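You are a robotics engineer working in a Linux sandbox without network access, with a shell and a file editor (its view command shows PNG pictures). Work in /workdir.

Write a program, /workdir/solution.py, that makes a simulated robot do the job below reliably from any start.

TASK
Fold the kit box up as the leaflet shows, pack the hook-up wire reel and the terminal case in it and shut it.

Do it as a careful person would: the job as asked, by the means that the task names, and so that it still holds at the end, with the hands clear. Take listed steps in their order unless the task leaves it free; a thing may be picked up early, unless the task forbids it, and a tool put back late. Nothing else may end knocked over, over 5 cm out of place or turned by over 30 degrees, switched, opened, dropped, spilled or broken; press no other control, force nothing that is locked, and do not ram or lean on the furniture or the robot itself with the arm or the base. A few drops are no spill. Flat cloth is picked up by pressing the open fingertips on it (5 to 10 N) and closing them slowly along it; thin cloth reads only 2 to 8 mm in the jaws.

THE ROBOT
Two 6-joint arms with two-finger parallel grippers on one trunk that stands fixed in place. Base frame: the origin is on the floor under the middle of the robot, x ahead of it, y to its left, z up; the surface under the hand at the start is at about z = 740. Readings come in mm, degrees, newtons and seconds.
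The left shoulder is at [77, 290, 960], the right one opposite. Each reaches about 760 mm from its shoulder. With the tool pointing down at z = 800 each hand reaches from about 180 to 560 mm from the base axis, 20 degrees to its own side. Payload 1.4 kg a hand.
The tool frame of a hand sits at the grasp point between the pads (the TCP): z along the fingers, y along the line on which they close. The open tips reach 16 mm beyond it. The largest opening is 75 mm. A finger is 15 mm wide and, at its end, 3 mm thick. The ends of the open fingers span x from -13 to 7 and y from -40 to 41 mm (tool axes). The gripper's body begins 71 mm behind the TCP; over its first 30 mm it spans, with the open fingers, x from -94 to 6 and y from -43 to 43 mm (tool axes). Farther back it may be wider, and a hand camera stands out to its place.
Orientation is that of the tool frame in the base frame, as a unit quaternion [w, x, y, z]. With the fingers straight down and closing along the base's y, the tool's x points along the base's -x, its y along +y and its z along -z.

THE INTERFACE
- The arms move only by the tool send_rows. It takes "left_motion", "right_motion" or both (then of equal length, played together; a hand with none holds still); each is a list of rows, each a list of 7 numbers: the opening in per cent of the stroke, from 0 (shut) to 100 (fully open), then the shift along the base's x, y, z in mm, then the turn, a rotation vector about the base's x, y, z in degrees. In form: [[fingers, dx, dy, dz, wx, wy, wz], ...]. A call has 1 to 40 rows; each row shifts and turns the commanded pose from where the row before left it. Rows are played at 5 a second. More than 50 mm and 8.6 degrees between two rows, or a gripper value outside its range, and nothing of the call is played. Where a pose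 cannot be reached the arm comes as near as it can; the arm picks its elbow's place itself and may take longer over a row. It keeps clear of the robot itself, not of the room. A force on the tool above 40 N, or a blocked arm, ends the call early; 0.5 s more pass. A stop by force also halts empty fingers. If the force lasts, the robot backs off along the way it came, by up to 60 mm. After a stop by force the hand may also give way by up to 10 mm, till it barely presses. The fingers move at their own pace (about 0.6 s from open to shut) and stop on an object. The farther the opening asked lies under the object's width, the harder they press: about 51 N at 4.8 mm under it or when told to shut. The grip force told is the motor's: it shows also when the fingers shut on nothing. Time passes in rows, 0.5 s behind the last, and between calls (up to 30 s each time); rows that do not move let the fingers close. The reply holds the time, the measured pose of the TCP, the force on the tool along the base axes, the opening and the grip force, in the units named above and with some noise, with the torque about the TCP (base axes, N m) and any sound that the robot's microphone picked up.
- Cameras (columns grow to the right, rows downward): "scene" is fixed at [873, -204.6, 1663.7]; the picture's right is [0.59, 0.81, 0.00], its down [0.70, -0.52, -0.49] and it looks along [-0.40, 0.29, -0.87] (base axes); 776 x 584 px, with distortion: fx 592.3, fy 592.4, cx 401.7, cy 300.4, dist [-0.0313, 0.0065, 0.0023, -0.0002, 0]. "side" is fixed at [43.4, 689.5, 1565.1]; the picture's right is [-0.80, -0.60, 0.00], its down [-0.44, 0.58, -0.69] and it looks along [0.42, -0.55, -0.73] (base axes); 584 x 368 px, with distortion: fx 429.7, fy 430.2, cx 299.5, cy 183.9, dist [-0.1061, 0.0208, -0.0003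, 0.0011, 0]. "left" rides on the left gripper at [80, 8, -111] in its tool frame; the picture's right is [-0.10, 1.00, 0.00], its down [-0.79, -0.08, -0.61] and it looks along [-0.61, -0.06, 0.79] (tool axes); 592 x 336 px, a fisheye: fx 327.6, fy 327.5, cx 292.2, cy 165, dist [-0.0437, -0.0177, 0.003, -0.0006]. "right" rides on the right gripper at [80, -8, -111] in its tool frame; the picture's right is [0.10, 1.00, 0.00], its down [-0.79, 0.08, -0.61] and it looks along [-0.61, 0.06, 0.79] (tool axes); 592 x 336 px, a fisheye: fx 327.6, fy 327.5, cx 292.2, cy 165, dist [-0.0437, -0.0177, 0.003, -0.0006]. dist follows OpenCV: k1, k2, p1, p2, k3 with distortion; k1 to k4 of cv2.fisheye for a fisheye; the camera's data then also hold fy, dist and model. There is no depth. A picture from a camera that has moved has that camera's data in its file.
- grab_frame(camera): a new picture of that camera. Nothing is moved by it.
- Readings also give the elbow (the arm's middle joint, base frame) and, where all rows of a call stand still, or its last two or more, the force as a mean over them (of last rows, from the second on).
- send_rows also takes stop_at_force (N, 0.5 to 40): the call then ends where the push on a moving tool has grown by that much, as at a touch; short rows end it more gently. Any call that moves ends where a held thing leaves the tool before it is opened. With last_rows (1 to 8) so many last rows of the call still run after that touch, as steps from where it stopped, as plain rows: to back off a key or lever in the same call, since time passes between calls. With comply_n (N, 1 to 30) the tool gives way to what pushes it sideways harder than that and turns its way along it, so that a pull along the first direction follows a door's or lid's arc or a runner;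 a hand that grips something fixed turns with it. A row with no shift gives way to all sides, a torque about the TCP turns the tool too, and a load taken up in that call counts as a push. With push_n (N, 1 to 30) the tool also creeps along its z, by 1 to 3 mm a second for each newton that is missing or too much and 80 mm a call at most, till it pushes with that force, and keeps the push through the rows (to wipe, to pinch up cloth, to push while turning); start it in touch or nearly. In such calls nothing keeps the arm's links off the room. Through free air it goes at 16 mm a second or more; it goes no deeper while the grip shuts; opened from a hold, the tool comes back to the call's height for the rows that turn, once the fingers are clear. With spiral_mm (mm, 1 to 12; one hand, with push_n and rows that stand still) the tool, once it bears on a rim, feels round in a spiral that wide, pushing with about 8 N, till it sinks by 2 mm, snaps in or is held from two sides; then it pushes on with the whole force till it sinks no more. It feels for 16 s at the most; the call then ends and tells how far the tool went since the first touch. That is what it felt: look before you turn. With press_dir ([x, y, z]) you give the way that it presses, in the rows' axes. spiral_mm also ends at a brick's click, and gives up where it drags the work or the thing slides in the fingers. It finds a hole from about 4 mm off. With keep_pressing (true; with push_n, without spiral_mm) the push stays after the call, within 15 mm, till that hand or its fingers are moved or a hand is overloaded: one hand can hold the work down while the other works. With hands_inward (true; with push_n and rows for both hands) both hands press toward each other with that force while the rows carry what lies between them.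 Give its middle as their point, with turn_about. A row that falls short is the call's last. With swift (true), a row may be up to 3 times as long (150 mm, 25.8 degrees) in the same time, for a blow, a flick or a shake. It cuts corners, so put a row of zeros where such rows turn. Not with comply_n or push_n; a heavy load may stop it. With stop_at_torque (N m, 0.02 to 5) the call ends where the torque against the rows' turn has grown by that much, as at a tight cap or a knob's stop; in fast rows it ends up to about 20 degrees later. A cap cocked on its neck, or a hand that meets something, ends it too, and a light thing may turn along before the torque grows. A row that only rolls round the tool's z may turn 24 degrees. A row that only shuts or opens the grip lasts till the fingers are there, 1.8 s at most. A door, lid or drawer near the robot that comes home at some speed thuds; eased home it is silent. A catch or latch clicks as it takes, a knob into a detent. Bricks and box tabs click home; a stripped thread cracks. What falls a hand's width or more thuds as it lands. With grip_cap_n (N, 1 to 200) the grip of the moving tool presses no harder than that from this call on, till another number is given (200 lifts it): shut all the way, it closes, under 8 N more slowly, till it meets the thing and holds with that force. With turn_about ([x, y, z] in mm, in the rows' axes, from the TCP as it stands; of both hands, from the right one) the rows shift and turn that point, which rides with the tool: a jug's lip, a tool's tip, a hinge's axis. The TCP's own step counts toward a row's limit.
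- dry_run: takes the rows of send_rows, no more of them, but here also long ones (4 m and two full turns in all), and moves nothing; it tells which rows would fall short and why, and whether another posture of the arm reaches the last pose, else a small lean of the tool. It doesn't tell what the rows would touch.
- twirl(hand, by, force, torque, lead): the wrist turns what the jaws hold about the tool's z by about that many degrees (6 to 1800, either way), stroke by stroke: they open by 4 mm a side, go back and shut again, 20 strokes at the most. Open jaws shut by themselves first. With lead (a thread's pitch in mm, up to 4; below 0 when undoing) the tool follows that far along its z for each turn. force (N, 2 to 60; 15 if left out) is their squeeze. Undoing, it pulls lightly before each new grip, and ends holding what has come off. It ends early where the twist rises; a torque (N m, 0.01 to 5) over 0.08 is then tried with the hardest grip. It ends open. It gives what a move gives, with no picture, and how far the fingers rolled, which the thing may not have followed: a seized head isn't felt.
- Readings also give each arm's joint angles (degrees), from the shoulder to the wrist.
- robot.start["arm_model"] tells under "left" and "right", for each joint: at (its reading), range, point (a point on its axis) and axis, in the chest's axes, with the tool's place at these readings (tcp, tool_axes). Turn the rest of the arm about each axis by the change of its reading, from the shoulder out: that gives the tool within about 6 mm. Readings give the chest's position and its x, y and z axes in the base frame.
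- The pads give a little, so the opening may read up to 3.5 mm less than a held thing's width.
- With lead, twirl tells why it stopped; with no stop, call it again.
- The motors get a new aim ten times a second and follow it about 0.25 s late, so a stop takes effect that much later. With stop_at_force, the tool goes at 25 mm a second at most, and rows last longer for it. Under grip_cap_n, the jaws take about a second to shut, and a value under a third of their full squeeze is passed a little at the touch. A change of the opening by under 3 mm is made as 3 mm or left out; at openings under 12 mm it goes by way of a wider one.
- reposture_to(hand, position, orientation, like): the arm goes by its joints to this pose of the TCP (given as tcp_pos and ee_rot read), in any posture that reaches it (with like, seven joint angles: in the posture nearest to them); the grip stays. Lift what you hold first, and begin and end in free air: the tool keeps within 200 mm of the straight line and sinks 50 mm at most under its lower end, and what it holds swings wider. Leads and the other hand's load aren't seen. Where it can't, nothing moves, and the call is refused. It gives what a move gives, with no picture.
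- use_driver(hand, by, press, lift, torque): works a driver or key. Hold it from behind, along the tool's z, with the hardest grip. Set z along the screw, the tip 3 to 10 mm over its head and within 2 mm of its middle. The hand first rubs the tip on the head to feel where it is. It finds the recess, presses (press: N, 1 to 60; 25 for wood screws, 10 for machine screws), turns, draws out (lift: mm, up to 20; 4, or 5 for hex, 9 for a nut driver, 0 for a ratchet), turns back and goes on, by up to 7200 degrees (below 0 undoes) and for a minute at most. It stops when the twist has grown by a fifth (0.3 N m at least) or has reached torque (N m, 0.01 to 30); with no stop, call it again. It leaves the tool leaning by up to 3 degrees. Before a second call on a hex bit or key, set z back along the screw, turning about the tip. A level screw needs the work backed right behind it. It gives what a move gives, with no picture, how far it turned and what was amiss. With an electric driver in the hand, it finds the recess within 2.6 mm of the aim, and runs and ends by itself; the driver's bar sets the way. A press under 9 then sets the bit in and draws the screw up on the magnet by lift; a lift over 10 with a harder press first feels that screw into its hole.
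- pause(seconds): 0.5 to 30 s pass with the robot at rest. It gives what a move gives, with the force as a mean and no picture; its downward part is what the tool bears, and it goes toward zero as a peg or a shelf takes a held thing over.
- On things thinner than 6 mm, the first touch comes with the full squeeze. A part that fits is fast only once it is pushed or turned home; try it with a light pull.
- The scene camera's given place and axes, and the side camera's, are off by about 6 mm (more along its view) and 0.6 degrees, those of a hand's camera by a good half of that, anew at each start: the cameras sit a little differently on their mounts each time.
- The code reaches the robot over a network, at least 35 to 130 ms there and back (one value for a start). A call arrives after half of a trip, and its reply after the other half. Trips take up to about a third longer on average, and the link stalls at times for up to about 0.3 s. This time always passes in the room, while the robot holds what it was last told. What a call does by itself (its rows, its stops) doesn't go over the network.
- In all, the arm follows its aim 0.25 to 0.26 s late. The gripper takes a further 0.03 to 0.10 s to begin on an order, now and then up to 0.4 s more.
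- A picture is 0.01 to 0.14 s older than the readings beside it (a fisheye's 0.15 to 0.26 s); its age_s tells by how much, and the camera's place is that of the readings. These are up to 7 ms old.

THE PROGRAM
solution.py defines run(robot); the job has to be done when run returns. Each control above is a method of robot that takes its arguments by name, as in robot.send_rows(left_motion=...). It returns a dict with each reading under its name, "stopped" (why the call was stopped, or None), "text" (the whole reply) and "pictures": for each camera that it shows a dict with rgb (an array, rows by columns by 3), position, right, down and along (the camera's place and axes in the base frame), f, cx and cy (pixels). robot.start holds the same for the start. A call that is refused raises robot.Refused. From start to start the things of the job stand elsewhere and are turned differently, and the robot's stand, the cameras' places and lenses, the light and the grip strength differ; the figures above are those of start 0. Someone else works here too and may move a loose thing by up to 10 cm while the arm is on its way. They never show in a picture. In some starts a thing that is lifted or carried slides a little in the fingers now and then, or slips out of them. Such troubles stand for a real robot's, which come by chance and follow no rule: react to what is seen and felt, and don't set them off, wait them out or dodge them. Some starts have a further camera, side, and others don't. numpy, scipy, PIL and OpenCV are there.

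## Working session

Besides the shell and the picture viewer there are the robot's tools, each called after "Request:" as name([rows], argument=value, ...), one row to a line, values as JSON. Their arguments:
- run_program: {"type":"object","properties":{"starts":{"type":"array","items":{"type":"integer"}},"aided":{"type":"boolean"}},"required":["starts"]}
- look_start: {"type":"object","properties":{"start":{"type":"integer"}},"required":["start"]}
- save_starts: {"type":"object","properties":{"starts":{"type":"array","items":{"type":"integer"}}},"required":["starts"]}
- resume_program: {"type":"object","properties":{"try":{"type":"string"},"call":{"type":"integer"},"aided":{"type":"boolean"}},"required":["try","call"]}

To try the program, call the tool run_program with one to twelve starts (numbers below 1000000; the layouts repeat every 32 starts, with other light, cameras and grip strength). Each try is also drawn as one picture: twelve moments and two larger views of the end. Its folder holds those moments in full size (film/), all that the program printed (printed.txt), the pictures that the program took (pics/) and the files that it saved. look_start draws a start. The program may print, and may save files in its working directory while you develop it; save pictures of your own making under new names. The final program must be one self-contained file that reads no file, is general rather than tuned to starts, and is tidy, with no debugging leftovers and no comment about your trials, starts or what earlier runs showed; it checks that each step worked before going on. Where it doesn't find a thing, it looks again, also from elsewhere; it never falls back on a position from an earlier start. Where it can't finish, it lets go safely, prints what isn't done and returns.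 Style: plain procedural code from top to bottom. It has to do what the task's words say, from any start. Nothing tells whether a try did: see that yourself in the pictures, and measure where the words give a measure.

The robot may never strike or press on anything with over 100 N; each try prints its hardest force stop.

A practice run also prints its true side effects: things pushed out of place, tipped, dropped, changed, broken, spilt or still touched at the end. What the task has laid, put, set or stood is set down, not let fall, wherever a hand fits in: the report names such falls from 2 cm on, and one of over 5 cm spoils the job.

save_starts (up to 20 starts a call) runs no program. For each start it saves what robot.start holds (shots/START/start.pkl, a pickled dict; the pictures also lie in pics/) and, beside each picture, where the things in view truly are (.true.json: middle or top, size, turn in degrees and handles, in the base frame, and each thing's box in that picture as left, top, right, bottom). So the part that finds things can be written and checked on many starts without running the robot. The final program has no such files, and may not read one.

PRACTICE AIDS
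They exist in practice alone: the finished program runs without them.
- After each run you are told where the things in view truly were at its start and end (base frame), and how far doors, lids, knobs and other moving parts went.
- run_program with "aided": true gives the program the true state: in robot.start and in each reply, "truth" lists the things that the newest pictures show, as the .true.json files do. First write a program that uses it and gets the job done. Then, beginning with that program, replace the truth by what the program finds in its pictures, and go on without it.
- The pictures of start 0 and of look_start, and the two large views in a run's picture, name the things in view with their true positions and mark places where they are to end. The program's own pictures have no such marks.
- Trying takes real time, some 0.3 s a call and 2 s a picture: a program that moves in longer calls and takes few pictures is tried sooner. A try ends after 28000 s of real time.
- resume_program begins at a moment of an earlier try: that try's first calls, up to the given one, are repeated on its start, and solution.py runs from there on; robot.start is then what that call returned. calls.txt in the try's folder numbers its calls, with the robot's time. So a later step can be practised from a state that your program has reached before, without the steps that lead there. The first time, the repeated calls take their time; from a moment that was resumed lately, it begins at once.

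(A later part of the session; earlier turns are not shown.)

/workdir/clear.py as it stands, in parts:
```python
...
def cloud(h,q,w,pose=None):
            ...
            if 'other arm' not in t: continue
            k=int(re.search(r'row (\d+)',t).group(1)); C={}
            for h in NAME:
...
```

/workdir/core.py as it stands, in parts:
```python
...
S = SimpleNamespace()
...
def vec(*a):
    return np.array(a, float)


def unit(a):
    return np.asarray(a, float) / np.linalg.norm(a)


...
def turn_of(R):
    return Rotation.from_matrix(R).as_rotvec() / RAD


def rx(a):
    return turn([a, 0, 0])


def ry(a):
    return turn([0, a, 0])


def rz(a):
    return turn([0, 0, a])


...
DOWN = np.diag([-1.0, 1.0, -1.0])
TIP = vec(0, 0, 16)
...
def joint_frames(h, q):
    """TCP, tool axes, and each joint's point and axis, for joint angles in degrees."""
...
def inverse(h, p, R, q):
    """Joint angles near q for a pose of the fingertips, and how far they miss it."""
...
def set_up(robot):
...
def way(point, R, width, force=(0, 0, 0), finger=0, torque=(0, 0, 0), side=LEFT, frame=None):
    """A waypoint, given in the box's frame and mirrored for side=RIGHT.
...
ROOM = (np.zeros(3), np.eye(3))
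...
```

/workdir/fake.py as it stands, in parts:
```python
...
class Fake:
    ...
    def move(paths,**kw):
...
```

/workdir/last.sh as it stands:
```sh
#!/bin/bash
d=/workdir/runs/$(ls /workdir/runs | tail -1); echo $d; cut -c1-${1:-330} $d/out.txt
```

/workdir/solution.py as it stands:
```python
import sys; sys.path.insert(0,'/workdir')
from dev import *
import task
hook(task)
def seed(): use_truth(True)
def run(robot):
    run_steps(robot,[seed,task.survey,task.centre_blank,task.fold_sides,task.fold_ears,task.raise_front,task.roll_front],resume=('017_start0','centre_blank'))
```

```bash
cd /workdir && ./last.sh 170
```

```text
/workdir/runs/021_start0
[36]   look l 210/321 box [363.2  -2.   -1.5] err [-0.8  0.   0.5] 
[37] prised l: tip[ -3.  102.9  28.8] lag[-3.6 -0.1 -0.4] r[0.3 0.7 0.1] F[-0.2 11.   0.4] w40.9
[38]   T prised box [364.0, -2.0, 741.0] -2.0 tilt 0  ls=31.0
[41]   look l 212/330 box [363.1  -2.1  -1.5] err [-0.9 -0.1  0.5] ls=12~1/12.3
[43]   swing 70 force 4.2 trail -1.3 l: tip[-0.2 80.4 47.9] lag[-0.9 -0.2  3.1] r[0.5 0.  0.1] F[-1.8  2.8 -2.2] w34.4
[43] over l: tip[-0.2 80.4 47.9] lag[-0.9 -0.2  3.1] r[0.5 0.  0.1] F[-1.8  2.8 -2.2] w34.4
[44]   T over box [364.0, -2.0, 741.0] -2.0 tilt 0  ls=71.1
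[46]   look l 177/316 box [363.   -2.2  -1.5] err [-1.  -0.2  0.5] ls=33~0/34.3
[48]   swing 100 force 5.1 trail -4.1 l: tip[-0.1 57.9 40.5] lag[-0.8 -4.1 -0.2] r[-0.2  0.  -0.3] F[-2.   4.3  0.2] w34.4
[49]   swing 125 force 4.7 trail -3.1 l: tip[ 0.2 46.1 34.6] lag[-0.6 -2.9 -1.3] r[-0.1  0.3 -0.1] F[-2.3  3.2  3.1] w34.1
[50]   swing 142 force 4.3 trail 2.2 l: tip[ 0.7 42.9 31.7] lag[-0.   1.1  2. ] r[0.1 0.4 0.4] F[-1.8  5.5  7.4] w34.1
[52] over l: tip[-0.1 41.1 29.9] lag[-0.9 -0.7  0.1] r[0.2 0.5 0.4] F[0.5 7.1 8.5] w34.1
[53]   T over box [364.0, -2.0, 741.0] -2.0 tilt 0  lbe=-18.7 lfe=-18.7 ls=142.9
[56]   look l 293/414 box [364.3  -1.5  -1.7] err [0.3 0.5 0.3] ls=88~0/84.3 lfe=0~0/-6.2 lbe=0~0/-6.1
[62]   look r 161/315 box [363.5  -2.   -1.6] err [-0.5  0.   0.4] 
[63] prised r: tip[  -5.2 -102.7   29. ] lag[-5.9 -0.4 -0.2] r[-0.9  0.8  0.3] F[ 0.6 -9.8  0.1] w41.5
[64]   T prised box [364.0, -2.0, 741.0] -2.0 tilt 0  lbe=-6.1 lfe=-6.2 ls=84.3 rs=30.8
[67]   look r 166/316 box [363.5  -1.9  -1.6] err [-0.5  0.1  0.4] rs=12~1/11.9
[69]   swing 70 force 4.2 trail -0.7 r: tip[ -1.1 -80.   47. ] lag[-1.8  0.   2. ] r[-0.8  0.2 -0.1] F[-0.2 -4.  -1.1] w36.3
[69] over r: tip[ -1.1 -80.   47. ] lag[-1.8  0.   2. ] r[-0.8  0.2 -0.1] F[-0.2 -4.  -1.1] w36.3
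[70]   T over box [364.0, -2.0, 741.0] -2.0 tilt 0  lbe=-6.1 lfe=-6.2 ls=84.3 rs=69.2
[72]   look r 122/317 box [363.3  -1.9  -1.5] err [-0.7  0.1  0.5] rs=33~0/32.9
[74]   swing 100 force 5.1 trail -4.2 r: tip[ -1.3 -56.7  41.6] lag[-2.1  4.4  1. ] r[0.4 0.3 0.2] F[-2.3 -3.6  1.4] w36.3
[75]   swing 125 force 4.6 trail -5.1 r: tip[ -0.9 -42.9  34.6] lag[-1.8  5.2 -1.4] r[0.6 0.  0.2] F[-1.7 -4.4  3.1] w36.3
[76]   swing 142 force 4.1 trail 2.6 r: tip[ -0.6 -40.8  33.1] lag[-1.5  0.2  3.4] r[ 0.2  0.3 -0.2] F[-1.1 -4.8  6.3] w36.3
[78] over r: tip[ -1.3 -39.7  31. ] lag[-2.2  1.2  1.2] r[ 0.2  0.7 -0.4] F[-1.3 -8.7 11.1] w36.3
[79]   T over box [363.0, -1.0, 741.0] -2.0 tilt 0  lbe=-6.1 lfe=-6.2 ls=84.3 rbe=-26.9 rfe=-26.9 rs=145.9
[82]   look r 240/414 box [363.9  -2.4  -1.3] err [ 0.9 -1.4  0.7] rs=88~1/86.0 rfe=1~0/-11.3 rbe=0~0/-11.2
== checkpoint fold_sides call 83 t=140.6 cpu=3
[87] !! ["right hand out of reach, approached as far as the arm can: row 11 (row 11: the arm would meet the robot's body; short by 9.0 mm and 0.0 degrees)"]
[88] !! ["right hand out of reach, approached as far as the arm can: row 11 (row 11: the arm would meet the robot's body; short by 3.0 mm and 1.0 degrees)"]
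[88]   swing 100 force 1.6 trail 24.1 r: tip[-97.4 -67.3  35.4] lag[-28.7 -23.8   9.4] r[ 6.2 10.   3.2] F[ 1.1 -8.8  7.7] w0.0
[88] over r: tip[-97.4 -67.3  35.4] lag[-28.7 -23.8   9.4] r[ 6.2 10.   3.2] F[ 1.1 -8.8  7.7] w0.0
[89]   T over box [363.0, -1.0, 742.0] -2.0 tilt 0  lbe=-6.1 lfe=-6.2 ls=84.3 rbe=-11.2 rfe=15.7 rs=97.5
[90] !! ["right hand out of reach, approached as far as the arm can: row 3 (row 3: the arm would meet the robot's body; short by 5.0 mm and 2.0 degrees)"]
[92]   swing 100 force 1.6 trail 29.2 r: tip[102.2 -78.5   2.3] lag[ 35.8 -34.6 -23.7] r[ 0.5 -2.7 -4.2] F[ 6.6 -9.6  4. ] w0.0
[92] over r: tip[102.2 -78.5   2.3] lag[ 35.8 -34.6 -23.7] r[ 0.5 -2.7 -4.2] F[ 6.6 -9.6  4. ] w0.0
[93]   T over box [364.0, -1.0, 741.0] -1.0 tilt 0  iw=0.7 lbe=-6.1 lfe=-6.2 ls=84.3 rbe=2.4 rfe=1.6 rs=89.9
[96]   look r 194/359 box [362.6  -0.8  -0.9] err [-1.4  0.2  0.1] rfe=72~6/1.6 rbe=72~6/18.3
[101] !! ["left hand out of reach, approached as far as the arm can: row 12 (row 12: the arm would meet the robot's body; short by 10.0 mm and 0.0 degrees)"]
[102] !! ["left hand out of reach, approached as far as the arm can: row 11 (row 11: the arm would meet the robot's body; short by 8.0 mm and 3.0 degrees)"]
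[102]   swing 100 force 1.6 trail 10.0 l: tip[-79.1  44.9  45.4] lag[-10.4   1.4  19.4] r[-10.3   6.   -3. ] F[ 0.   0.  -0.9] w0.0
[103]   swing 140 force 2.6 trail -0.4 l: tip[-52.2  57.7  46.1] lag[-9.9  8.8 20.1] r[-9.4  5.4 -1.5] F[-0.9 -0.1  0.2] w0.0
[103] over l: tip[-52.2  57.7  46.1] lag[-9.9  8.8 20.1] r[-9.4  5.4 -1.5] F[-0.9 -0.1  0.2] w0.0
[104]   T over box [360.0, 34.0, 741.0] -6.0 tilt 0  iw=0.6 lbe=-6.1 lfe=-6.1 ls=83.9 rbe=3.1 rfe=1.6 rs=67.6
[107]   swing 100 force 1.6 trail -26.8 l: tip[39.3 44.6 49.4] lag[-27.1   0.8  23.4] r[-10.5  10.2   1.4] F[ 2.2 -0.1 -1.4] w0.0
[107] over l: tip[39.3 44.6 49.4] lag[-27.1   0.8  23.4] r[-10.5  10.2   1.4] F[ 2.2 -0.1 -1.4] w0.0
[108]   T over box [360.0, 35.0, 741.0] -6.0 tilt 0  lbe=-6.1 lfe=-6.1 ls=83.9 rbe=2.5 rfe=1.5 rs=67.5
[111]   look l 61/336 box [360.5   4.6   0.5] err [  0.5 -30.4   6.5] rs=87~0/67.5 lfe=72~6/-6.1 lbe=72~6/-6.1 rbe=18~0/2.5
== checkpoint fold_ears call 112 t=204.2 cpu=4
[116] !! ["left hand out of reach, approached as far as the arm can: row 3 (row 3: the arm would meet the robot's body; short by 20.0 mm and 2.0 degrees)"]
[117]   look l 4/228 box [361.2   4.6   0.5] err [  1.2 -31.4   7.5] rs=68~0/72.8 rbe=2~0/7.0 bw=-1~0/0.4
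[118] !! ["left hand out of reach, approached as far as the arm can: row 1 (row 1: the arm would meet the robot's body; short by 6.0 mm and 0.0 degrees)"]
[118] prised l: tip[-168.4   36.1  106. ] lag[-36.7  21.1  46.8] r[ 7.8 14.5 -0.5] F[ 1.  -0.   0.3] w40.0
[119]   T prised box [360.0, 36.0, 741.0] -7.0 tilt 0  iw=0.6 lbe=-6.1 lfe=-6.1 ls=83.8 rbe=7.0 rfe=1.5 rs=72.9
[120] !! ["left hand out of reach, approached as far as the arm can: row 1 (row 1: the arm would meet the robot's body; short by 23.0 mm and 3.0 degrees)"]
[122]   look l 7/200 box [361.3   4.6   0.5] err [  1.3 -31.4   7.5] fw=11~2/0.1
[123] !! ["left hand out of reach, approached as far as the arm can: row 1 (row 1: the arm would meet the robot's body; short by 6.0 mm and 1.0 degrees)"]
[124]   swing 92 force 2.0 trail -5.1 l: tip[-40.2  32.2 230.1] lag[  9.2  17.2 118.3] r[ 7.8 26.8  1.9] F[-1.5  1.  -0.9] w35.0
[124] over l: tip[-40.2  32.2 230.1] lag[  9.2  17.2 118.3] r[ 7.8 26.8  1.9] F[-1.5  1.  -0.9] w35.0
[125]   T over box [360.0, 36.0, 741.0] -7.0 tilt 0  iw=0.6 lbe=-6.0 lfe=-6.1 ls=83.8 rbe=6.8 rfe=1.5 rs=73.2
[128]   look l 34/195 box [361.5   4.5   0.4] err [  0.5 -32.5   7.4] fw=49~1/0.1
== checkpoint raise_front call 128 t=225.0 cpu=4
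[129] !! ["left hand out of reach, approached as far as the arm can: row 9 (row 9: the arm would meet the robot's body; short by 4.0 mm and 0.0 degrees)"]
[130] !! ["left hand out of reach, approached as far as the arm can: row 1 (row 1: the arm would meet the robot's body; short by 5.0 mm and 0.0 degrees)"]
[130] (88, 5, 5, 3) l: tip[-209.    39.7  120.1] lag[-116.9   24.7   40.9] r[ 9.2 26.8  1.1] F[-1.1  0.7  0. ] w51.8
[131]   T (88, 5, 5, 3) box [361.0, 37.0, 741.0] -7.0 tilt 0  iw=0.6 lbe=-6.0 lfe=-6.1 ls=83.8 rbe=6.7 rfe=1.5 rs=73.4
[132] !! ["left hand out of reach, approached as far as the arm can: row 5 (row 5: the arm would meet the robot's body; short by 6.0 mm and 4.0 degrees)"]
[132] (90, 30, 8, 6.5) l: tip[-183.2   46.5  116.7] lag[-109.7   31.5   40.3] r[ 9.7 22.2  1.5] F[-0.9  1.8 -0.2] w51.8
[133]   T (90, 30, 8, 6.5) box [361.0, 37.0, 741.0] -7.0 tilt 0  iw=0.6 lbe=-6.0 lfe=-6.1 ls=83.8 rbe=6.7 rfe=1.5 rs=73.4
[134] !! ["left hand out of reach, approached as far as the arm can: row 1 (row 1: the arm would meet the robot's body; short by 5.0 mm and 3.0 degrees)"]
[134] (90, 70, 8, 5.5) l: tip[-181.4   45.1  117. ] lag[-123.    30.1   56.7] r[ 9.3 10.9  0.7] F[-1.4  0.4  0.1] w51.8
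[135]   T (90, 70, 8, 5.5) box [361.0, 37.0, 741.0] -7.0 tilt 0  iw=0.6 lbe=-6.0 lfe=-6.1 ls=83.8 rbe=6.6 rfe=1.5 rs=73.5
[136] !! ["left hand out of reach, approached as far as the arm can: row 1 (row 1: the arm would meet the robot's body; short by 6.0 mm and 2.0 degrees)"]
[136] (90, 90, 8, 5.5) l: tip[-180.4   44.5  117.1] lag[-124.7   29.5   68.4] r[9.1 7.5 0.6] F[-2.3  0.5  0.4] w51.8
[137]   T (90, 90, 8, 5.5) box [361.0, 37.0, 741.0] -7.0 tilt 0  iw=0.6 lbe=-6.0 lfe=-6.1 ls=83.8 rbe=6.6 rfe=1.5 rs=73.5
[138] !! ["left hand out of reach, approached as far as the arm can: row 1 (row 1: the arm would meet the robot's body; short by 25.0 mm and 4.0 degrees)"]
[138] (90, 93, 20, 9) l: tip[-177.3   43.   117.5] lag[-120.7   28.    77.1] r[8.6 7.3 1. ] F[-1.1 -0.4  0.5] w51.8
[139]   T (90, 93, 20, 9) box [361.0, 37.0, 741.0] -7.0 tilt 0  iw=0.6 lbe=-6.0 lfe=-6.1 ls=83.8 rbe=6.6 rfe=1.5 rs=73.5
[140] !! ["left hand out of reach, approached as far as the arm can: row 1 (row 1: the arm would meet the robot's body; short by 4.0 mm and 0.0 degrees)"]
[140] (90, 93, 35, 8, 47) l: tip[-177.7   42.7  117.4] lag[-119.8   27.7   84.2] r[8.5 7.4 1.1] F[-0.5 -0.5 -0.3] w48.7
[141]   T (90, 93, 35, 8, 47) box [361.0, 37.0, 741.0] -7.0 tilt 0  iw=0.6 lbe=-6.0 lfe=-6.1 ls=83.8 rbe=6.6 rfe=1.5 rs=73.5
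[142] (90, 93, 50, 7, 39) l: tip[-180.1   42.9  117.5] lag[-120.7   27.9   90.3] r[8.6 8.  1.1] F[-0.7  0.1  0.3] w39.4
[143]   T (90, 93, 50, 7, 39) box [361.0, 37.0, 741.0] -7.0 tilt 0  iw=0.6 lbe=-6.0 lfe=-6.1 ls=83.8 rbe=6.6 rfe=1.5 rs=73.5
[144] !! ["left hand out of reach, approached as far as the arm can: row 1 (row 1: the arm would meet the robot's body; short by 5.0 mm and 0.0 degrees)"]
[144] (90, 93, 65, 7, 30) l: tip[-181.7   43.2  117.8] lag[-120.    28.2   94.9] r[8.6 8.7 1. ] F[-0.2  0.3  0.7] w30.4
[145]   T (90, 93, 65, 7, 30) box [361.0, 37.0, 741.0] -7.0 tilt 0  iw=0.6 lbe=-6.0 lfe=-6.1 ls=83.8 rbe=6.6 rfe=1.5 rs=73.6
[146] (90, 93, 80, 7, 20) l: tip[-181.2   40.8  118.2] lag[-116.8   25.8   97.6] r[8.2 8.3 1.2] F[ 0.9 -0.3  0.9] w20.5
[147]   T (90, 93, 80, 7, 20) box [361.0, 37.0, 741.0] -7.0 tilt 0  iw=0.6 lbe=-6.0 lfe=-6.1 ls=83.8 rbe=6.6 rfe=1.5 rs=73.6
[148] squeezed l: tip[-122.2   17.8  131. ] lag[-59.    2.8 110.5] r[ 3.3 -3.2  1.6] F[-1.5  1.7  0. ] w0.0
[149]   T squeezed box [361.0, 37.0, 741.0] -7.0 tilt 0  iw=0.6 lbe=-6.0 lfe=-6.1 ls=83.8 rbe=6.6 rfe=1.5 rs=73.6
[151] free l: tip[-116.7   12.8  215.4] lag[-53.5  -2.2 114.9] r[ 2.2 -4.2  1.7] F[-0.9  0.  -0.7] w40.0
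[152]   T free box [361.0, 37.0, 741.0] -7.0 tilt 0  iw=0.6 lbe=-6.0 lfe=-6.1 ls=83.8 rbe=6.5 rfe=1.5 rs=73.7
[153]   look l 24/194 box [361.5   4.4   0.4] err [  0.5 -32.6   7.4] 
== checkpoint roll_front call 154 t=244.5 cpu=5
```

View /workdir/shots/0/pics/000_side.png

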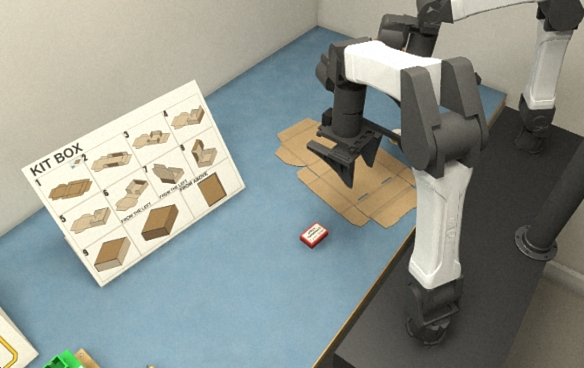

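```bash
cd /workdir && cat runs/015_start0/solution.py; python3 - <<'E'
import pickle,numpy as np
np.set_printoptions(precision=1,suppress=True)
s=pickle.load(open('shots/0/start.pkl','rb'))
for k,v in s['arm_model']['left'].items(): print(k,np.array(v).tolist())
out,_=pickle.load(open('runs/015_start0/dry.pkl','rb')); print(out[0][1][:900])
E
```

```text
import sys; sys.path.insert(0,'/workdir')
from dev import *
def row(a,b,w): return [float(w/0.75),*(b[0]-b[1]@TIP-a[0]+a[1]@TIP).tolist(),*turn_of(b[1]@a[1].T).tolist()]
def okq(h,p,R):
    q,m=inverse(h,p,R,S.arm[h].q); r=S.arm[h].range
    return m<0.5 and np.all(q>r[:,0]+4) and np.all(q<r[:,1]-4) and q[2]>15
def run(robot):
    set_up(robot); rng=np.random.default_rng(1); out=[]
    move({h:[way(vec(330,230,900),DOWN,75,side=h,frame=ROOM)] for h in NAME})
    while len(out)<700:
        P={};ok=True; c=vec(rng.uniform(300,400),rng.uniform(-40,40),830)
        for h in NAME:
            R=rx(rng.uniform(-45,15))@ry(rng.uniform(-40,15))@rz(rng.uniform(-130,60))@DOWN; w=rng.choice([0,30,75])
            d=vec(rng.uniform(-50,50),0,rng.uniform(-30,30)); M=np.diag([1.,h,1])
            P[h]=[(c+d+vec(0,h*y,0),M@R@M) for y in (210,150,0)],w
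            ok&=all(okq(h,*a) for a in P[h][0])
        if not ok: continue
        rows={}
        for h in NAME:
            (a,b,e),w=P[h]; rows[NAME[h]+'_motion']=[row(S.arm[h].sent,a,w),row(a,b,w)]+[row(b,(b[0]+(e[0]-b[0])/15,b[1]),w)]*17
        try: t=robot.dry_run(**rows)['text']
        except robot.Refused as e: t=str(e)
        out.append((P,t))
        if len(out)<4: say(t[:1500])
    pickle.dump((out,S.arm),open('dry.pkl','wb'))
at [30.98, 15.55, 0.0, 92.92, 71.05, 89.52, 30.73]
range [[-148.0, 173.0], [-88.0, 118.0], [0.0, 0.0], [2.0, 175.0], [-88.0, 88.0], [2.0, 178.0], [-118.0, 118.0]]
point [[60.0, 300.0, -40.9], [77.1, 289.7, 0.0], [77.1, 289.7, 0.0], [137.8, 253.3, 254.3], [353.3, 123.9, 233.6], [387.7, 103.2, 160.0], [354.0, 123.2, 124.3]]
axis [[0.0, 0.0, -1.0], [0.5148, 0.8573, 0.0], [0.0, 0.0, 0.0], [0.5148, 0.8573, 0.0], [0.5148, 0.8573, 0.0], [0.8573, -0.5147, 0.0084], [-0.003, 0.0115, 0.9999]]
slides [False, False, False, False, False, False, False]
tcp [310.4, 121.8, -6.8]
tool_axes [[-1.0, 0.0045, -0.003], [0.0045, 0.9999, -0.0115], [0.003, -0.0115, -0.9999]]
every row is in reach
```

```bash
cd /workdir && cp solution.py sol_dev.py && cat > solution.py <<'E'
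import sys; sys.path.insert(0,'/workdir')
from dev import *
def row(a,b,w): return [float(w/0.75),*(b[0]-b[1]@TIP-a[0]+a[1]@TIP).tolist(),*turn_of(b[1]@a[1].T).tolist()]
def okq(h,p,R):
    q,m=inverse(h,p,R,S.arm[h].q); r=S.arm[h].range
    return m<0.5 and np.all(q>r[:,0]+2) and np.all(q<r[:,1]-2)
def run(robot):
    set_up(robot); rng=np.random.default_rng(1); out=[]; h=1
    move({1:[way(vec(330,200,900),DOWN,75,frame=ROOM)],-1:[way(vec(330,-420,900),DOWN,75,frame=ROOM)]})
    while len(out)<500:
        R=rx(rng.uniform(-45,15))@ry(rng.uniform(-45,15))@rz(rng.uniform(-130,60))@DOWN; w=rng.choice([0,40])
        a=vec(400,rng.uniform(-40,200),rng.uniform(745,880)); n=0
        while n<38 and okq(h,a-[8*n,0,0],R): n+=1
        if n<12: continue
        try: t=robot.dry_run(left_motion=[row(S.arm[h].sent,(a,R),w)]+[[float(w/.75),-8,0,0,0,0,0]]*(n-1))['text']
        except robot.Refused as e: t=str(e)
        out.append((a,R,w,n,t))
    pickle.dump((out,S.arm),open('dry.pkl','wb'))
E
```

```text
(no output)
```

Request:
run_program(starts=[0], aided=true)

```text
start 0: the program ran to its end; ended at 62 s after 501 calls; force stops 0; side effects: none; picture: runs/022_start0/film.png
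truly, at the start (base frame, mm): kit box middle [400.0, -46.0, 741.0], turned -103.0 degrees; hook-up wire reel middle [387.0, -248.0, 749.0], turned -128.0 degrees; kit box inside top [401.0, -46.0, 743.0], turned -103.0 degrees; terminal case middle [378.0, 189.0, 749.0], turned -97.0 degrees; kit box right front ear middle [287.0, -129.0, 741.0], turned to -0.0 degrees (shut 90.0, open 0.0); kit box left front ear middle [333.0, 77.0, 741.0], turned to -0.0 degrees (shut 90.0, open 0.0); kit box right side middle [377.0, -149.0, 741.0], turned to -0.0 degrees (shut 90.0, open 0.0); kit box front wall middle [311.0, -26.0, 741.0], turned to -0.0 degrees (shut 90.0, open 0.0); kit box wall top middle [284.0, -20.0, 741.0], turned to -0.0 degrees (shut 90.0, open 0.0); kit box inner wall middle [258.0, -14.0, 741.0], turned to 0.0 degrees (shut 90.0, open 0.0); kit box left side middle [423.0, 57.0, 741.0], turned to -0.0 degrees (shut 90.0, open 0.0); kit box right back ear middle [465.0, -169.0, 741.0], turned to 0.0 degrees (shut 90.0, open 0.0); kit box back wall middle [488.0, -66.0, 741.0], turned to -0.0 degrees (shut 90.0, open 0.0); kit box left back ear middle [511.0, 37.0, 741.0], turned to 0.0 degrees (shut 90.0, open 0.0); kit box right lid wing middle [554.0, -178.0, 741.0], turned to 0.0 degrees (shut 90.0, open 0.0); kit box lid middle [572.0, -84.0, 741.0], turned to -0.0 degrees (shut 90.0, open 0.0)
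truly, at the end (base frame, mm): kit box middle [400.0, -46.0, 741.0], turned -103.0 degrees; hook-up wire reel middle [387.0, -248.0, 749.0], turned -128.0 degrees; kit box inside top [401.0, -46.0, 743.0], turned -103.0 degrees; terminal case middle [378.0, 189.0, 749.0], turned -97.0 degrees; kit box left front ear middle [333.0, 77.0, 741.0], turned to -0.0 degrees (shut 90.0, open 0.0); kit box left side middle [423.0, 57.0, 741.0], turned to -0.0 degrees (shut 90.0, open 0.0); kit box wall top middle [284.0, -20.0, 741.0], turned to -0.0 degrees (shut 90.0, open 0.0); kit box inner wall middle [258.0, -14.0, 741.0], turned to 0.0 degrees (shut 90.0, open 0.0); kit box front wall middle [311.0, -26.0, 741.0], turned to -0.0 degrees (shut 90.0, open 0.0); kit box left back ear middle [511.0, 37.0, 741.0], turned to 0.0 degrees (shut 90.0, open 0.0); orange workshop t-shirt middle [609.0, -539.0, 776.0], its own corners (two of the hem, then the upper outer ends) [[613.0, -458.0, 742.0], [632.0, -534.0, 741.0], [511.0, -555.0, 741.0], [682.0, -478.0, 743.0]], the middle of its top edge [557.0, -629.0, 742.0], 17% lying open; kit box right side middle [377.0, -149.0, 741.0], turned to -0.0 degrees (shut 90.0, open 0.0); kit box right back ear middle [465.0, -169.0, 741.0], turned to 0.0 degrees (shut 90.0, open 0.0); kit box right front ear middle [287.0, -129.0, 741.0], turned to -0.0 degrees (shut 90.0, open 0.0); kit box back wall middle [488.0, -66.0, 741.0], turned to -0.0 degrees (shut 90.0, open 0.0); kit box left lid wing middle [595.0, 8.0, 741.0], turned to 0.0 degrees (shut 90.0, open 0.0)
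truly, parts that move: kit box right front ear turns from 90 (shut) to 0 (open) degrees: -0 at the start, -0 to -0 on the way, -0 at the end; kit box left front ear turns from 90 (shut) to 0 (open) degrees: -0 at the start, -0 to -0 on the way, -0 at the end; kit box right side turns from 90 (shut) to 0 (open) degrees: -0 at the start, -0 to -0 on the way, -0 at the end; kit box front wall turns from 90 (shut) to 0 (open) degrees: -0 at the start, -0 to -0 on the way, -0 at the end; kit box wall top turns from 90 (shut) to 0 (open) degrees: -0 at the start, -0 to -0 on the way, -0 at the end; kit box inner wall turns from 90 (shut) to 0 (open) degrees: 0 at the start, 0 to 0 on the way, 0 at the end; kit box left side turns from 90 (shut) to 0 (open) degrees: -0 at the start, -0 to -0 on the way, -0 at the end; kit box right back ear turns from 90 (shut) to 0 (open) degrees: 0 at the start, 0 to 0 on the way, 0 at the end
```

```bash
cd /workdir && cp sol_dev.py solution.py && cat > an.py <<'E'
import pickle,re,glob,clear,collections
from core import *
np.set_printoptions(precision=0,suppress=True,linewidth=200)
out,S.arm=pickle.load(open(sorted(glob.glob('runs/*/dry.pkl'))[-1],'rb'))
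print(collections.Counter(re.sub(r'[\d.]+','#',t)[:110] for *_,t in out).most_common(6))
rows=[]
for a,R,w,n,t in out:
    m=re.search(r'row (\d+)',t)
    if not m or 'body' not in t: continue
    k=int(m.group(1))
    if k==1: continue
    q=inverse(1,a-[8*(k-1.5),0,0],R,S.arm[1].q)[0]; C=clear.cloud(1,q,w)
    _,_,P,A=joint_frames(1,q)
    up=np.linspace(P[1],P[2],30); base=np.linspace((60,300,800),P[0],10)
    def d(X): 
        D=np.linalg.norm(C[:,None,:3]-X[None],axis=2).min(1)-C[:,3]; D[C[:,4]>=6]=999; return round(D.min()),clear.PART[int(C[D.argmin(),4])]
    i=(C[:,0]-C[:,3]).argmin(); pole=np.hypot(C[:,0],C[:,1])-C[:,3]
    rows.append((q[2].round(),d(up),d(base),(round(pole.min()),clear.PART[int(C[pole.argmin(),4])]),C[i,:3],q))
for r in sorted(rows,key=lambda r:r[0])[::max(1,len(rows)//40)]: print(*r)
E
python3 an.py
```

```text
[("left hand would fall short: row #, #, #, #, #, #, #, #, #, #, #, # (row #: the arm would meet the robot's body", 52), ("left hand would fall short: row #, #, #, #, #, #, #, #, #, #, #, #, # (row #: the arm would meet the robot's b", 45), ("left hand would fall short: row #, #, #, #, #, #, #, #, #, #, #, #, #, # (row #: the arm would meet the robot'", 35), ("left hand would fall short: row #, #, #, #, #, #, #, #, #, #, # (row #: the arm would meet the robot's body; s", 35), ('every row is in reach', 29), ("left hand would fall short: row #, #, #, #, #, #, #, #, # (row #: the arm would meet the robot's body; short b", 24)]
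87.0 (215, 'cam') (309, 'cam') (112, 'fore') [ 117.  122. 1164.] [ 72.  39.  87.  53. 112. -31.]
104.0 (246, 'cam') (284, 'cam') (75, 'cam') [ 95.  -1. 927.] [ 66.  30. 104.  43.  95.  51.]
106.0 (265, 'motor') (303, 'finger') (156, 'fore') [ 138.  149. 1177.] [ 63.  35. 106.  43.  99. -67.]
109.0 (217, 'cam') (254, 'cam') (137, 'fore') [ 116.  168. 1193.] [ 67.  28. 109.  37. 103. -31.]
113.0 (246, 'cam') (249, 'cam') (136, 'fore') [ 124.  147. 1180.] [ 67.  34. 113.  15. 121.   6.]
118.0 (187, 'cam') (218, 'cam') (113, 'cam') [113.  70. 951.] [ 53.  23. 118.  48.  84.  49.]
119.0 (207, 'cam') (206, 'cam') (182, 'fore') [ 147.  173. 1187.] [ 56.  31. 119.  20.  88.   8.]
121.0 (264, 'cam') (254, 'cam') (166, 'cam') [ 139.  181. 1194.] [ 56.  28. 121.  13. 123.  41.]
123.0 (145, 'cam') (156, 'cam') (203, 'fore') [ 151.  191. 1194.] [ 50.  28. 123.  38.  88. -12.]
125.0 (124, 'cam') (145, 'cam') (129, 'w4') [  92.  226. 1217.] [ 66.  13. 125.  44. 121.  22.]
128.0 (97, 'cam') (130, 'cam') (171, 'w4') [  76.  276. 1224.] [ 56.   2. 128.  46.  94.   8.]
129.0 (239, 'cam') (272, 'cam') (117, 'w4') [  93.  216. 1215.] [ 68.  15. 129.  15. 116. -63.]
131.0 (195, 'body') (213, 'body') (53, 'cam') [ 36.  63. 884.] [ 82.   8. 131.  41. 133.  78.]
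132.0 (234, 'cam') (244, 'cam') (60, 'cam') [  86.  234. 1219.] [ 68.  11. 132.  13. 104.  55.]
134.0 (199, 'cam') (193, 'cam') (116, 'w4') [ 112.  166. 1193.] [ 69.  28. 134.   2. 115. -27.]
135.0 (136, 'finger') (150, 'finger') (167, 'cam') [  81.  287. 1224.] [ 33.   1. 135.  58.  97.  95.]
136.0 (167, 'cam') (151, 'cam') (218, 'fore') [ 143.  217. 1205.] [ 45.  22. 136.   9. 116.  12.]
137.0 (204, 'motor') (231, 'body') (28, 'cam') [ 40.  26. 930.] [ 74.  -4. 137.  26. 115.  82.]
139.0 (134, 'cam') (142, 'cam') (176, 'body') [  81.  271. 1224.] [ 54.   3. 139.  14.  82.  -1.]
139.0 (132, 'cam') (156, 'cam') (146, 'finger') [  79.  281. 1224.] [ 46.   2. 139.  22.  57.  35.]
140.0 (118, 'body') (138, 'finger') (245, 'body') [  49.  304. 1222.] [ 19.  -7. 140.  51.  60. -65.]
141.0 (159, 'cam') (152, 'cam') (193, 'finger') [ 104.  252. 1220.] [ 47.  10. 141.   6.  71. -11.]
142.0 (103, 'cam') (126, 'cam') (130, 'w4') [  66.  287. 1224.] [ 66.  -1. 142.  30. 117. -24.]
143.0 (147, 'cam') (136, 'cam') (199, 'w4') [ 112.  242. 1218.] [ 48.  13. 143.   4. 115.   3.]
144.0 (142, 'cam') (154, 'cam') (108, 'w4') [  98.  193. 1207.] [ 70.  21. 144.   6. 135. -37.]
145.0 (192, 'cam') (189, 'cam') (102, 'w4') [  95.  191. 1207.] [ 72.  21. 145. -21. 125. -33.]
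145.0 (222, 'motor') (243, 'motor') (101, 'cam') [  98.  222. 1216.] [ 64.  15. 145. -12. 110. 102.]
147.0 (120, 'cam') (143, 'cam') (129, 'body') [  38.  349. 1214.] [ 66. -16. 147.  30. 103. -41.]
148.0 (94, 'cam') (105, 'cam') (159, 'w4') [  75.  275. 1224.] [ 58.   2. 148.  18. 117. -19.]
149.0 (215, 'w5') (221, 'motor') (124, 'cam') [141.  32. 894.] [ 44.  28. 149. -22.  65.  94.]
150.0 (34, 'cam') (53, 'cam') (247, 'body') [ -31.  331. 1197.] [ 19. -26. 150.  47.  61. -29.]
151.0 (103, 'cam') (91, 'cam') (178, 'w4') [  68.  289. 1224.] [ 53.  -1. 151.  16. 115.  26.]
152.0 (195, 'motor') (210, 'motor') (159, 'cam') [ 117.  233. 1215.] [ 50.  15. 152. -14. 121.  93.]
153.0 (102, 'cam') (110, 'cam') (227, 'cam') [ 153.  295. 1214.] [  3.  16. 153.  16.  56.  42.]
154.0 (202, 'w5') (217, 'cam') (181, 'w4') [ 122.  221. 1211.] [ 52.  18. 154. -49. 103.  21.]
156.0 (63, 'cam') (91, 'cam') (233, 'cam') [  33.  298. 1220.] [ -5. -10. 156.  33.  45.  31.]
159.0 (106, 'motor') (134, 'body') (148, 'cam') [ -25.  350. 1196.] [ 30. -27. 159.  25.  88.  84.]
160.0 (122, 'motor') (153, 'motor') (92, 'cam') [  11.  375. 1200.] [ 57. -24. 160.  12. 110.  88.]
162.0 (46, 'cam') (44, 'cam') (152, 'body') [ -63.  447. 1117.] [ 50. -53. 162.  31.  69. -19.]
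164.0 (166, 'w5') (189, 'motor') (79, 'cam') [ 100.  225. 1216.] [ 62.  14. 164. -50. 109.  97.]
166.0 (76, 'motor') (93, 'body') (202, 'cam') [ -72.  293. 1176.] [ -3. -35. 166.  28.  64.  56.]
167.0 (94, 'cam') (73, 'cam') (232, 'cam') [  75.  300. 1224.] [  2.  -1. 167. -11.  51.  29.]
169.0 (97, 'motor') (128, 'motor') (108, 'cam') [ -31.  393. 1177.] [ 45. -35. 169.   3.  93.  91.]
```

```bash
cd /workdir && cat > an.py <<'E'
import pickle,re,glob,clear,collections
from core import *
np.set_printoptions(precision=0,suppress=True,linewidth=200)
out,S.arm=pickle.load(open(sorted(glob.glob('runs/*/dry.pkl'))[-1],'rb'))
for o in out[:3]: print(o[3],o[4])
rows=[]
for a,R,w,n,t in out:
    m=re.search(r'row (\d+)',t)
    if not m or 'body' not in t: continue
    k=int(m.group(1))
    if k==1: continue
    p=a-[8*(k-1.5),0,0]; q=inverse(1,p,R,S.arm[1].q)[0]; C=clear.cloud(1,q,w)
    o=[]
    for part in (0,1,2,3,5):
        c=C[C[:,4]==part]; i=(c[:,0]-c[:,3]).argmin(); o.append(c[i,:3]-[c[i,3],0,0])
    rows.append((p,o))
for r in sorted(rows,key=lambda r:r[0][2])[::max(1,len(rows)//32)]: print(r[0],*r[1])
E
python3 an.py
```

```text
38 left hand would fall short: row 25, 26, 27, 28, 29, 30, 31, 32, 33, 34, 35, 36, 37, 38 (row 25: the arm would meet the robot's body; short by 4.0 mm and 0.0 degrees; no clear posture reaches the last pose from here)
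38 left hand would fall short: row 27, 28, 29, 30, 31, 32, 33, 34, 35, 36, 37, 38 (row 27: the arm would meet the robot's body; short by 4.0 mm and 0.0 degrees; no clear posture reaches the last pose from here)
38 left hand would fall short: row 13, 14, 15, 16, 17, 18, 19, 20, 21, 22, 23, 24, 25, 26, 27, 28, 29, 30, 31, 32, 33, 34, 35, 36, 37, 38 (row 13: the arm would meet the robot's body; short by 10.0 mm and 0.0 degrees; no clear posture reaches the last pose from here)
[300. -10. 746.] [228. -14. 796.] [198. -22. 817.] [178.  12. 891.] [138.  53. 775.] [172.  -2. 916.]
[164.  -1. 748.] [157. -23. 749.] [171. -47. 834.] [197.  -7. 870.] [ 84.   6. 894.] [197.  -8. 885.]
[292.  88. 753.] [215. 129. 789.] [197. 143. 813.] [193. 196. 869.] [158.  72. 862.] [197. 194. 897.]
[212. 187. 757.] [196. 239. 826.] [183. 235. 836.] [219. 252. 872.] [159. 335. 804.] [218. 264. 883.]
[276.  54. 761.] [195.  28. 809.] [145. -11. 816.] [139.  12. 891.] [225. 123. 900.] [135. -11. 909.]
[324. 146. 764.] [266. 197. 818.] [247. 201. 845.] [233. 178. 922.] [159. 149. 826.] [238. 170. 949.]
[308. 122. 767.] [267. 178. 821.] [252. 206. 839.] [250. 204. 915.] [158. 160. 848.] [255. 196. 900.]
[308.  -4. 772.] [267.  30. 850.] [254.  26. 880.] [251. -20. 941.] [158. -13. 862.] [255. -42. 960.]
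[212. 109. 774.] [178. 146. 842.] [180. 154. 854.] [207. 145. 905.] [191. 253. 840.] [206. 154. 918.]
[308.   2. 779.] [248.  36. 844.] [234.  35. 874.] [236.  17. 946.] [157. -31. 862.] [239.  -3. 966.]
[284.  -9. 783.] [203.   8. 849.] [167. -14. 886.] [186.  21. 939.] [290.  97. 886.] [187.  14. 922.]
[284. 178. 786.] [245. 185. 864.] [230. 183. 898.] [239. 233. 948.] [147. 247. 867.] [242. 226. 931.]
[172. 123. 788.] [160. 110. 870.] [160. 116. 884.] [183. 165. 912.] [ 70. 190. 905.] [180. 171. 927.]
[236. -22. 791.] [200.  29. 853.] [180.  47. 878.] [189.  45. 949.] [200. 126. 843.] [189.  33. 934.]
[220.  17. 795.] [180.  36. 872.] [161.  37. 904.] [182.  62. 961.] [114. 124. 875.] [183.  54. 944.]
[284.  26. 800.] [216.  15. 872.] [166.  -5. 898.] [179.  29. 956.] [275. 121. 916.] [182.  25. 939.]
[236. 154. 805.] [182. 142. 881.] [177. 134. 913.] [180.  72. 954.] [205. 205. 954.] [180.  77. 935.]
[212. 143. 808.] [187. 118. 888.] [172. 108. 890.] [202.  80. 928.] [155. 191. 954.] [200.  77. 944.]
[228. 134. 810.] [172. 184. 868.] [164. 196. 897.] [182. 227. 954.] [112. 124. 936.] [184. 220. 937.]
[204. -10. 814.] [157.  30. 877.] [140.  53. 901.] [127.  26. 976.] [ 44.  12. 885.] [123.   7. 999.]
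[236. 152. 817.] [179. 171. 894.] [136. 152. 937.] [153. 207. 972.] [233. 282. 890.] [154. 196. 956.]
[260.  38. 820.] [175.  66. 851.] [155.  81. 873.] [128.  79. 955.] [165. 171. 862.] [122.  71. 983.]
[228. 142. 823.] [186.  95. 898.] [157.  43. 922.] [172.  75. 980.] [220. 199. 962.] [170.  78. 961.]
[268.  58. 828.] [191.  11. 883.] [168. -36. 902.] [173. -14. 971.] [239. 108. 977.] [175. -40. 985.]
[244.  97. 831.] [178.  81. 887.] [149.  69. 907.] [144.  55. 983.] [109. 161. 919.] [ 141.   32. 1001.]
[212. 104. 836.] [176. 164. 891.] [160. 192. 909.] [184. 226. 958.] [100. 135. 962.] [184. 215. 943.]
[204. 164. 840.] [157. 142. 932.] [151.  99. 946.] [167. 154. 978.] [201. 271. 944.] [164. 157. 993.]
[188.  44. 844.] [132.  40. 920.] [120.  52. 949.] [ 131.   88. 1009.] [ 58. 132. 917.] [ 131.   74. 1035.]
[196. 157. 850.] [179. 181. 933.] [167. 193. 935.] [202. 205. 973.] [122. 118. 993.] [200. 207. 989.]
[156.  47. 854.] [144.  27. 860.] [160.  21. 947.] [196.  53. 971.] [ 91.  99. 996.] [197.  56. 986.]
[212. 126. 857.] [149. 108. 930.] [109.  69. 960.] [ 112.  117. 1015.] [178. 232. 974.] [ 113.  100. 1038.]
[212. 138. 860.] [147. 151. 918.] [116. 153. 939.] [ 106.  132. 1016.] [114. 246. 946.] [ 103.  115. 1040.]
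[196. 127. 866.] [125. 110. 925.] [111. 110. 955.] [ 115.   92. 1027.] [ 85. 204. 970.] [ 114.   69. 1046.]
[132. 116. 873.] [106. 130. 956.] [ 94. 130. 991.] [ 125.  137. 1041.] [ 59. 223. 977.] [ 122.  132. 1023.]
```

```bash
cd /workdir && cat > an.py <<'E'
import pickle,re,glob,clear,collections
from core import *
np.set_printoptions(precision=0,suppress=True,linewidth=200)
out,S.arm=pickle.load(open(sorted(glob.glob('runs/*/dry.pkl'))[-1],'rb'))
G=collections.defaultdict(list); odd=[]
for a,R,w,n,t in out:
    m=re.search(r'row (\d+)',t)
    if not m or 'body' not in t: continue
    k=int(m.group(1))
    if k==1: continue
    p=a-[8*(k-1.5),0,0]; q=inverse(1,p,R,S.arm[1].q)[0]; C=clear.cloud(1,q,w)
    d=np.hypot(np.maximum(C[:,0]-150,0),np.maximum(C[:,2]-850,0))-C[:,3]; i=d.argmin()
    pole=(np.hypot(C[:,0],C[:,1])-C[:,3]).min()
    G[clear.PART[int(C[i,4])]].append(d[i])
    if d[i]>15: odd.append((round(d[i]),clear.PART[int(C[i,4])],w,round(pole),R.T@(C[i,:3]-p)+TIP,R.T@unit([min(150-C[i,0],0),0,min(850-C[i,2],0)])*10,q))
for k,v in G.items(): print(k,len(v),np.percentile(v,[0,10,25,50,75,90,100]))
for o in sorted(odd,key=lambda o:o[0])[::max(1,len(odd)//30)]: print(*o)
E
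python3 an.py
```

```text
finger 199 [ 0. 13. 18. 26. 33. 41. 52.]
cam 158 [-12.   4.   7.  10.  13.  21.  32.]
body 103 [ 0.  5. 16. 27. 34. 38. 48.]
w5 8 [ 2.  4.  4.  8. 10. 12. 14.]
motor 3 [6. 7. 8. 9. 9. 9. 9.]
15 finger 40 87 [  6.  43. -60.] [9. 5. 0.] [ 51.   8. 148.  -6.  76.  80.]
16 finger 0 182 [ 6. -3. 16.] [10. -1.  2.] [ 30.  12. 150.   5.  46.  22.]
17 finger 40 131 [  6. -27.  -0.] [ 9. -3.  2.] [ 65.  -9. 145.  15. 100.  34.]
18 cam 0 244 [  80.    8. -111.] [ 5. -5.  7.] [ 35.  13. 145.  21.  83. -19.]
19 finger 0 198 [ 6. -3. 16.] [ 5. -8.  4.] [ 41. -27. 148.  45.  80. -23.]
20 finger 40 78 [  6. -25.   8.] [ 8. -6.  1.] [ 71.  25. 100.  56. 105.  38.]
21 finger 40 169 [  6. -23.  16.] [ 8. -5.  2.] [ 49.  16. 127.  17.  57.  18.]
21 finger 40 56 [  6. -31. -12.] [ 9. -4.  1.] [ 76.  17. 113.  44. 119.  51.]
22 finger 0 71 [  6.  21. -48.] [9. 3. 1.] [ 58.   4. 143.   8.  92.  71.]
23 finger 40 167 [ 6. 26.  4.] [5. 8. 2.] [ 33.   1. 135.  58.  97.  95.]
24 body 40 129 [  6. -43. -91.] [  0. -10.   2.] [ 68.   3. 153.  -2. 126. -32.]
25 finger 40 170 [  6.  43. -56.] [8. 6. 1.] [ 26.  19. 154.  -6.  51.  62.]
25 body 0 161 [  6. -43. -81.] [  2. -10.   0.] [ 57.   9. 146. -10.  83. -27.]
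26 finger 40 162 [  6. -31. -12.] [ 1. -9.  3.] [ 55.   2. 134.  25.  74. -35.]
26 finger 40 69 [  6.  39. -40.] [8. 5. 2.] [ 63.   5. 136.  17. 102.  87.]
27 finger 0 201 [ 6. -9. -4.] [10. -3.  1.] [ 38. -24. 155.  24.  79.  19.]
28 finger 40 139 [  6. -39. -40.] [ 4. -9.  3.] [ 66. -25. 162.  -1. 108. -22.]
29 finger 40 108 [  6.  38. -36.] [5. 9. 2.] [ 45. -35. 169.   3.  93.  91.]
30 finger 40 202 [  6.  36. -32.] [4. 9. 2.] [ -3. -35. 166.  28.  64.  56.]
30 finger 40 203 [  6. -43. -56.] [ 5. -9.  1.] [ 50.  28. 123.  38.  88. -12.]
31 finger 40 179 [  6. -23.  16.] [ 3. -9.  2.] [ 54.   3. 127.  50.  92. -19.]
32 finger 0 94 [ 6. -5.  8.] [ 9. -5.  1.] [ 72.   8. 120.  46. 113.  43.]
33 body 0 209 [  6. -43. -71.] [ 3. -7.  6.] [ 48.  20. 129.  41.  95.  -8.]
34 body 0 236 [  6. -43. -71.] [ 4. -9.  3.] [ 39.  18. 137.  32.  86. -29.]
35 finger 40 139 [  6. -43. -64.] [  2. -10.   0.] [ 64.  -0. 147.  21. 128. -15.]
37 finger 0 146 [  6.  18. -36.] [7. 7. 1.] [ 57.  31. 107.  50.  85.  99.]
38 finger 40 178 [-34. -43. -56.] [ -1. -10.   2.] [ 50.  15. 135.  18.  72. -51.]
40 body 0 167 [  6. -43. -71.] [ 5. -7.  6.] [ 56.  -0. 144.   6.  88. -21.]
41 finger 0 160 [ 6. -3. 16.] [ 7. -7.  1.] [ 61.  17. 112.  60. 101.  19.]
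44 finger 0 130 [  6.  18. -36.] [4. 9. 2.] [ 41. -17. 156.  20.  91. 100.]
46 finger 0 205 [-15.  -3.   4.] [-5. -8.  3.] [ 28. -16. 151.  37.  54. -97.]
52 finger 0 129 [ -3. -12. -16.] [-1. -9.  3.] [ 66. -16. 147.  30. 103. -41.]
```

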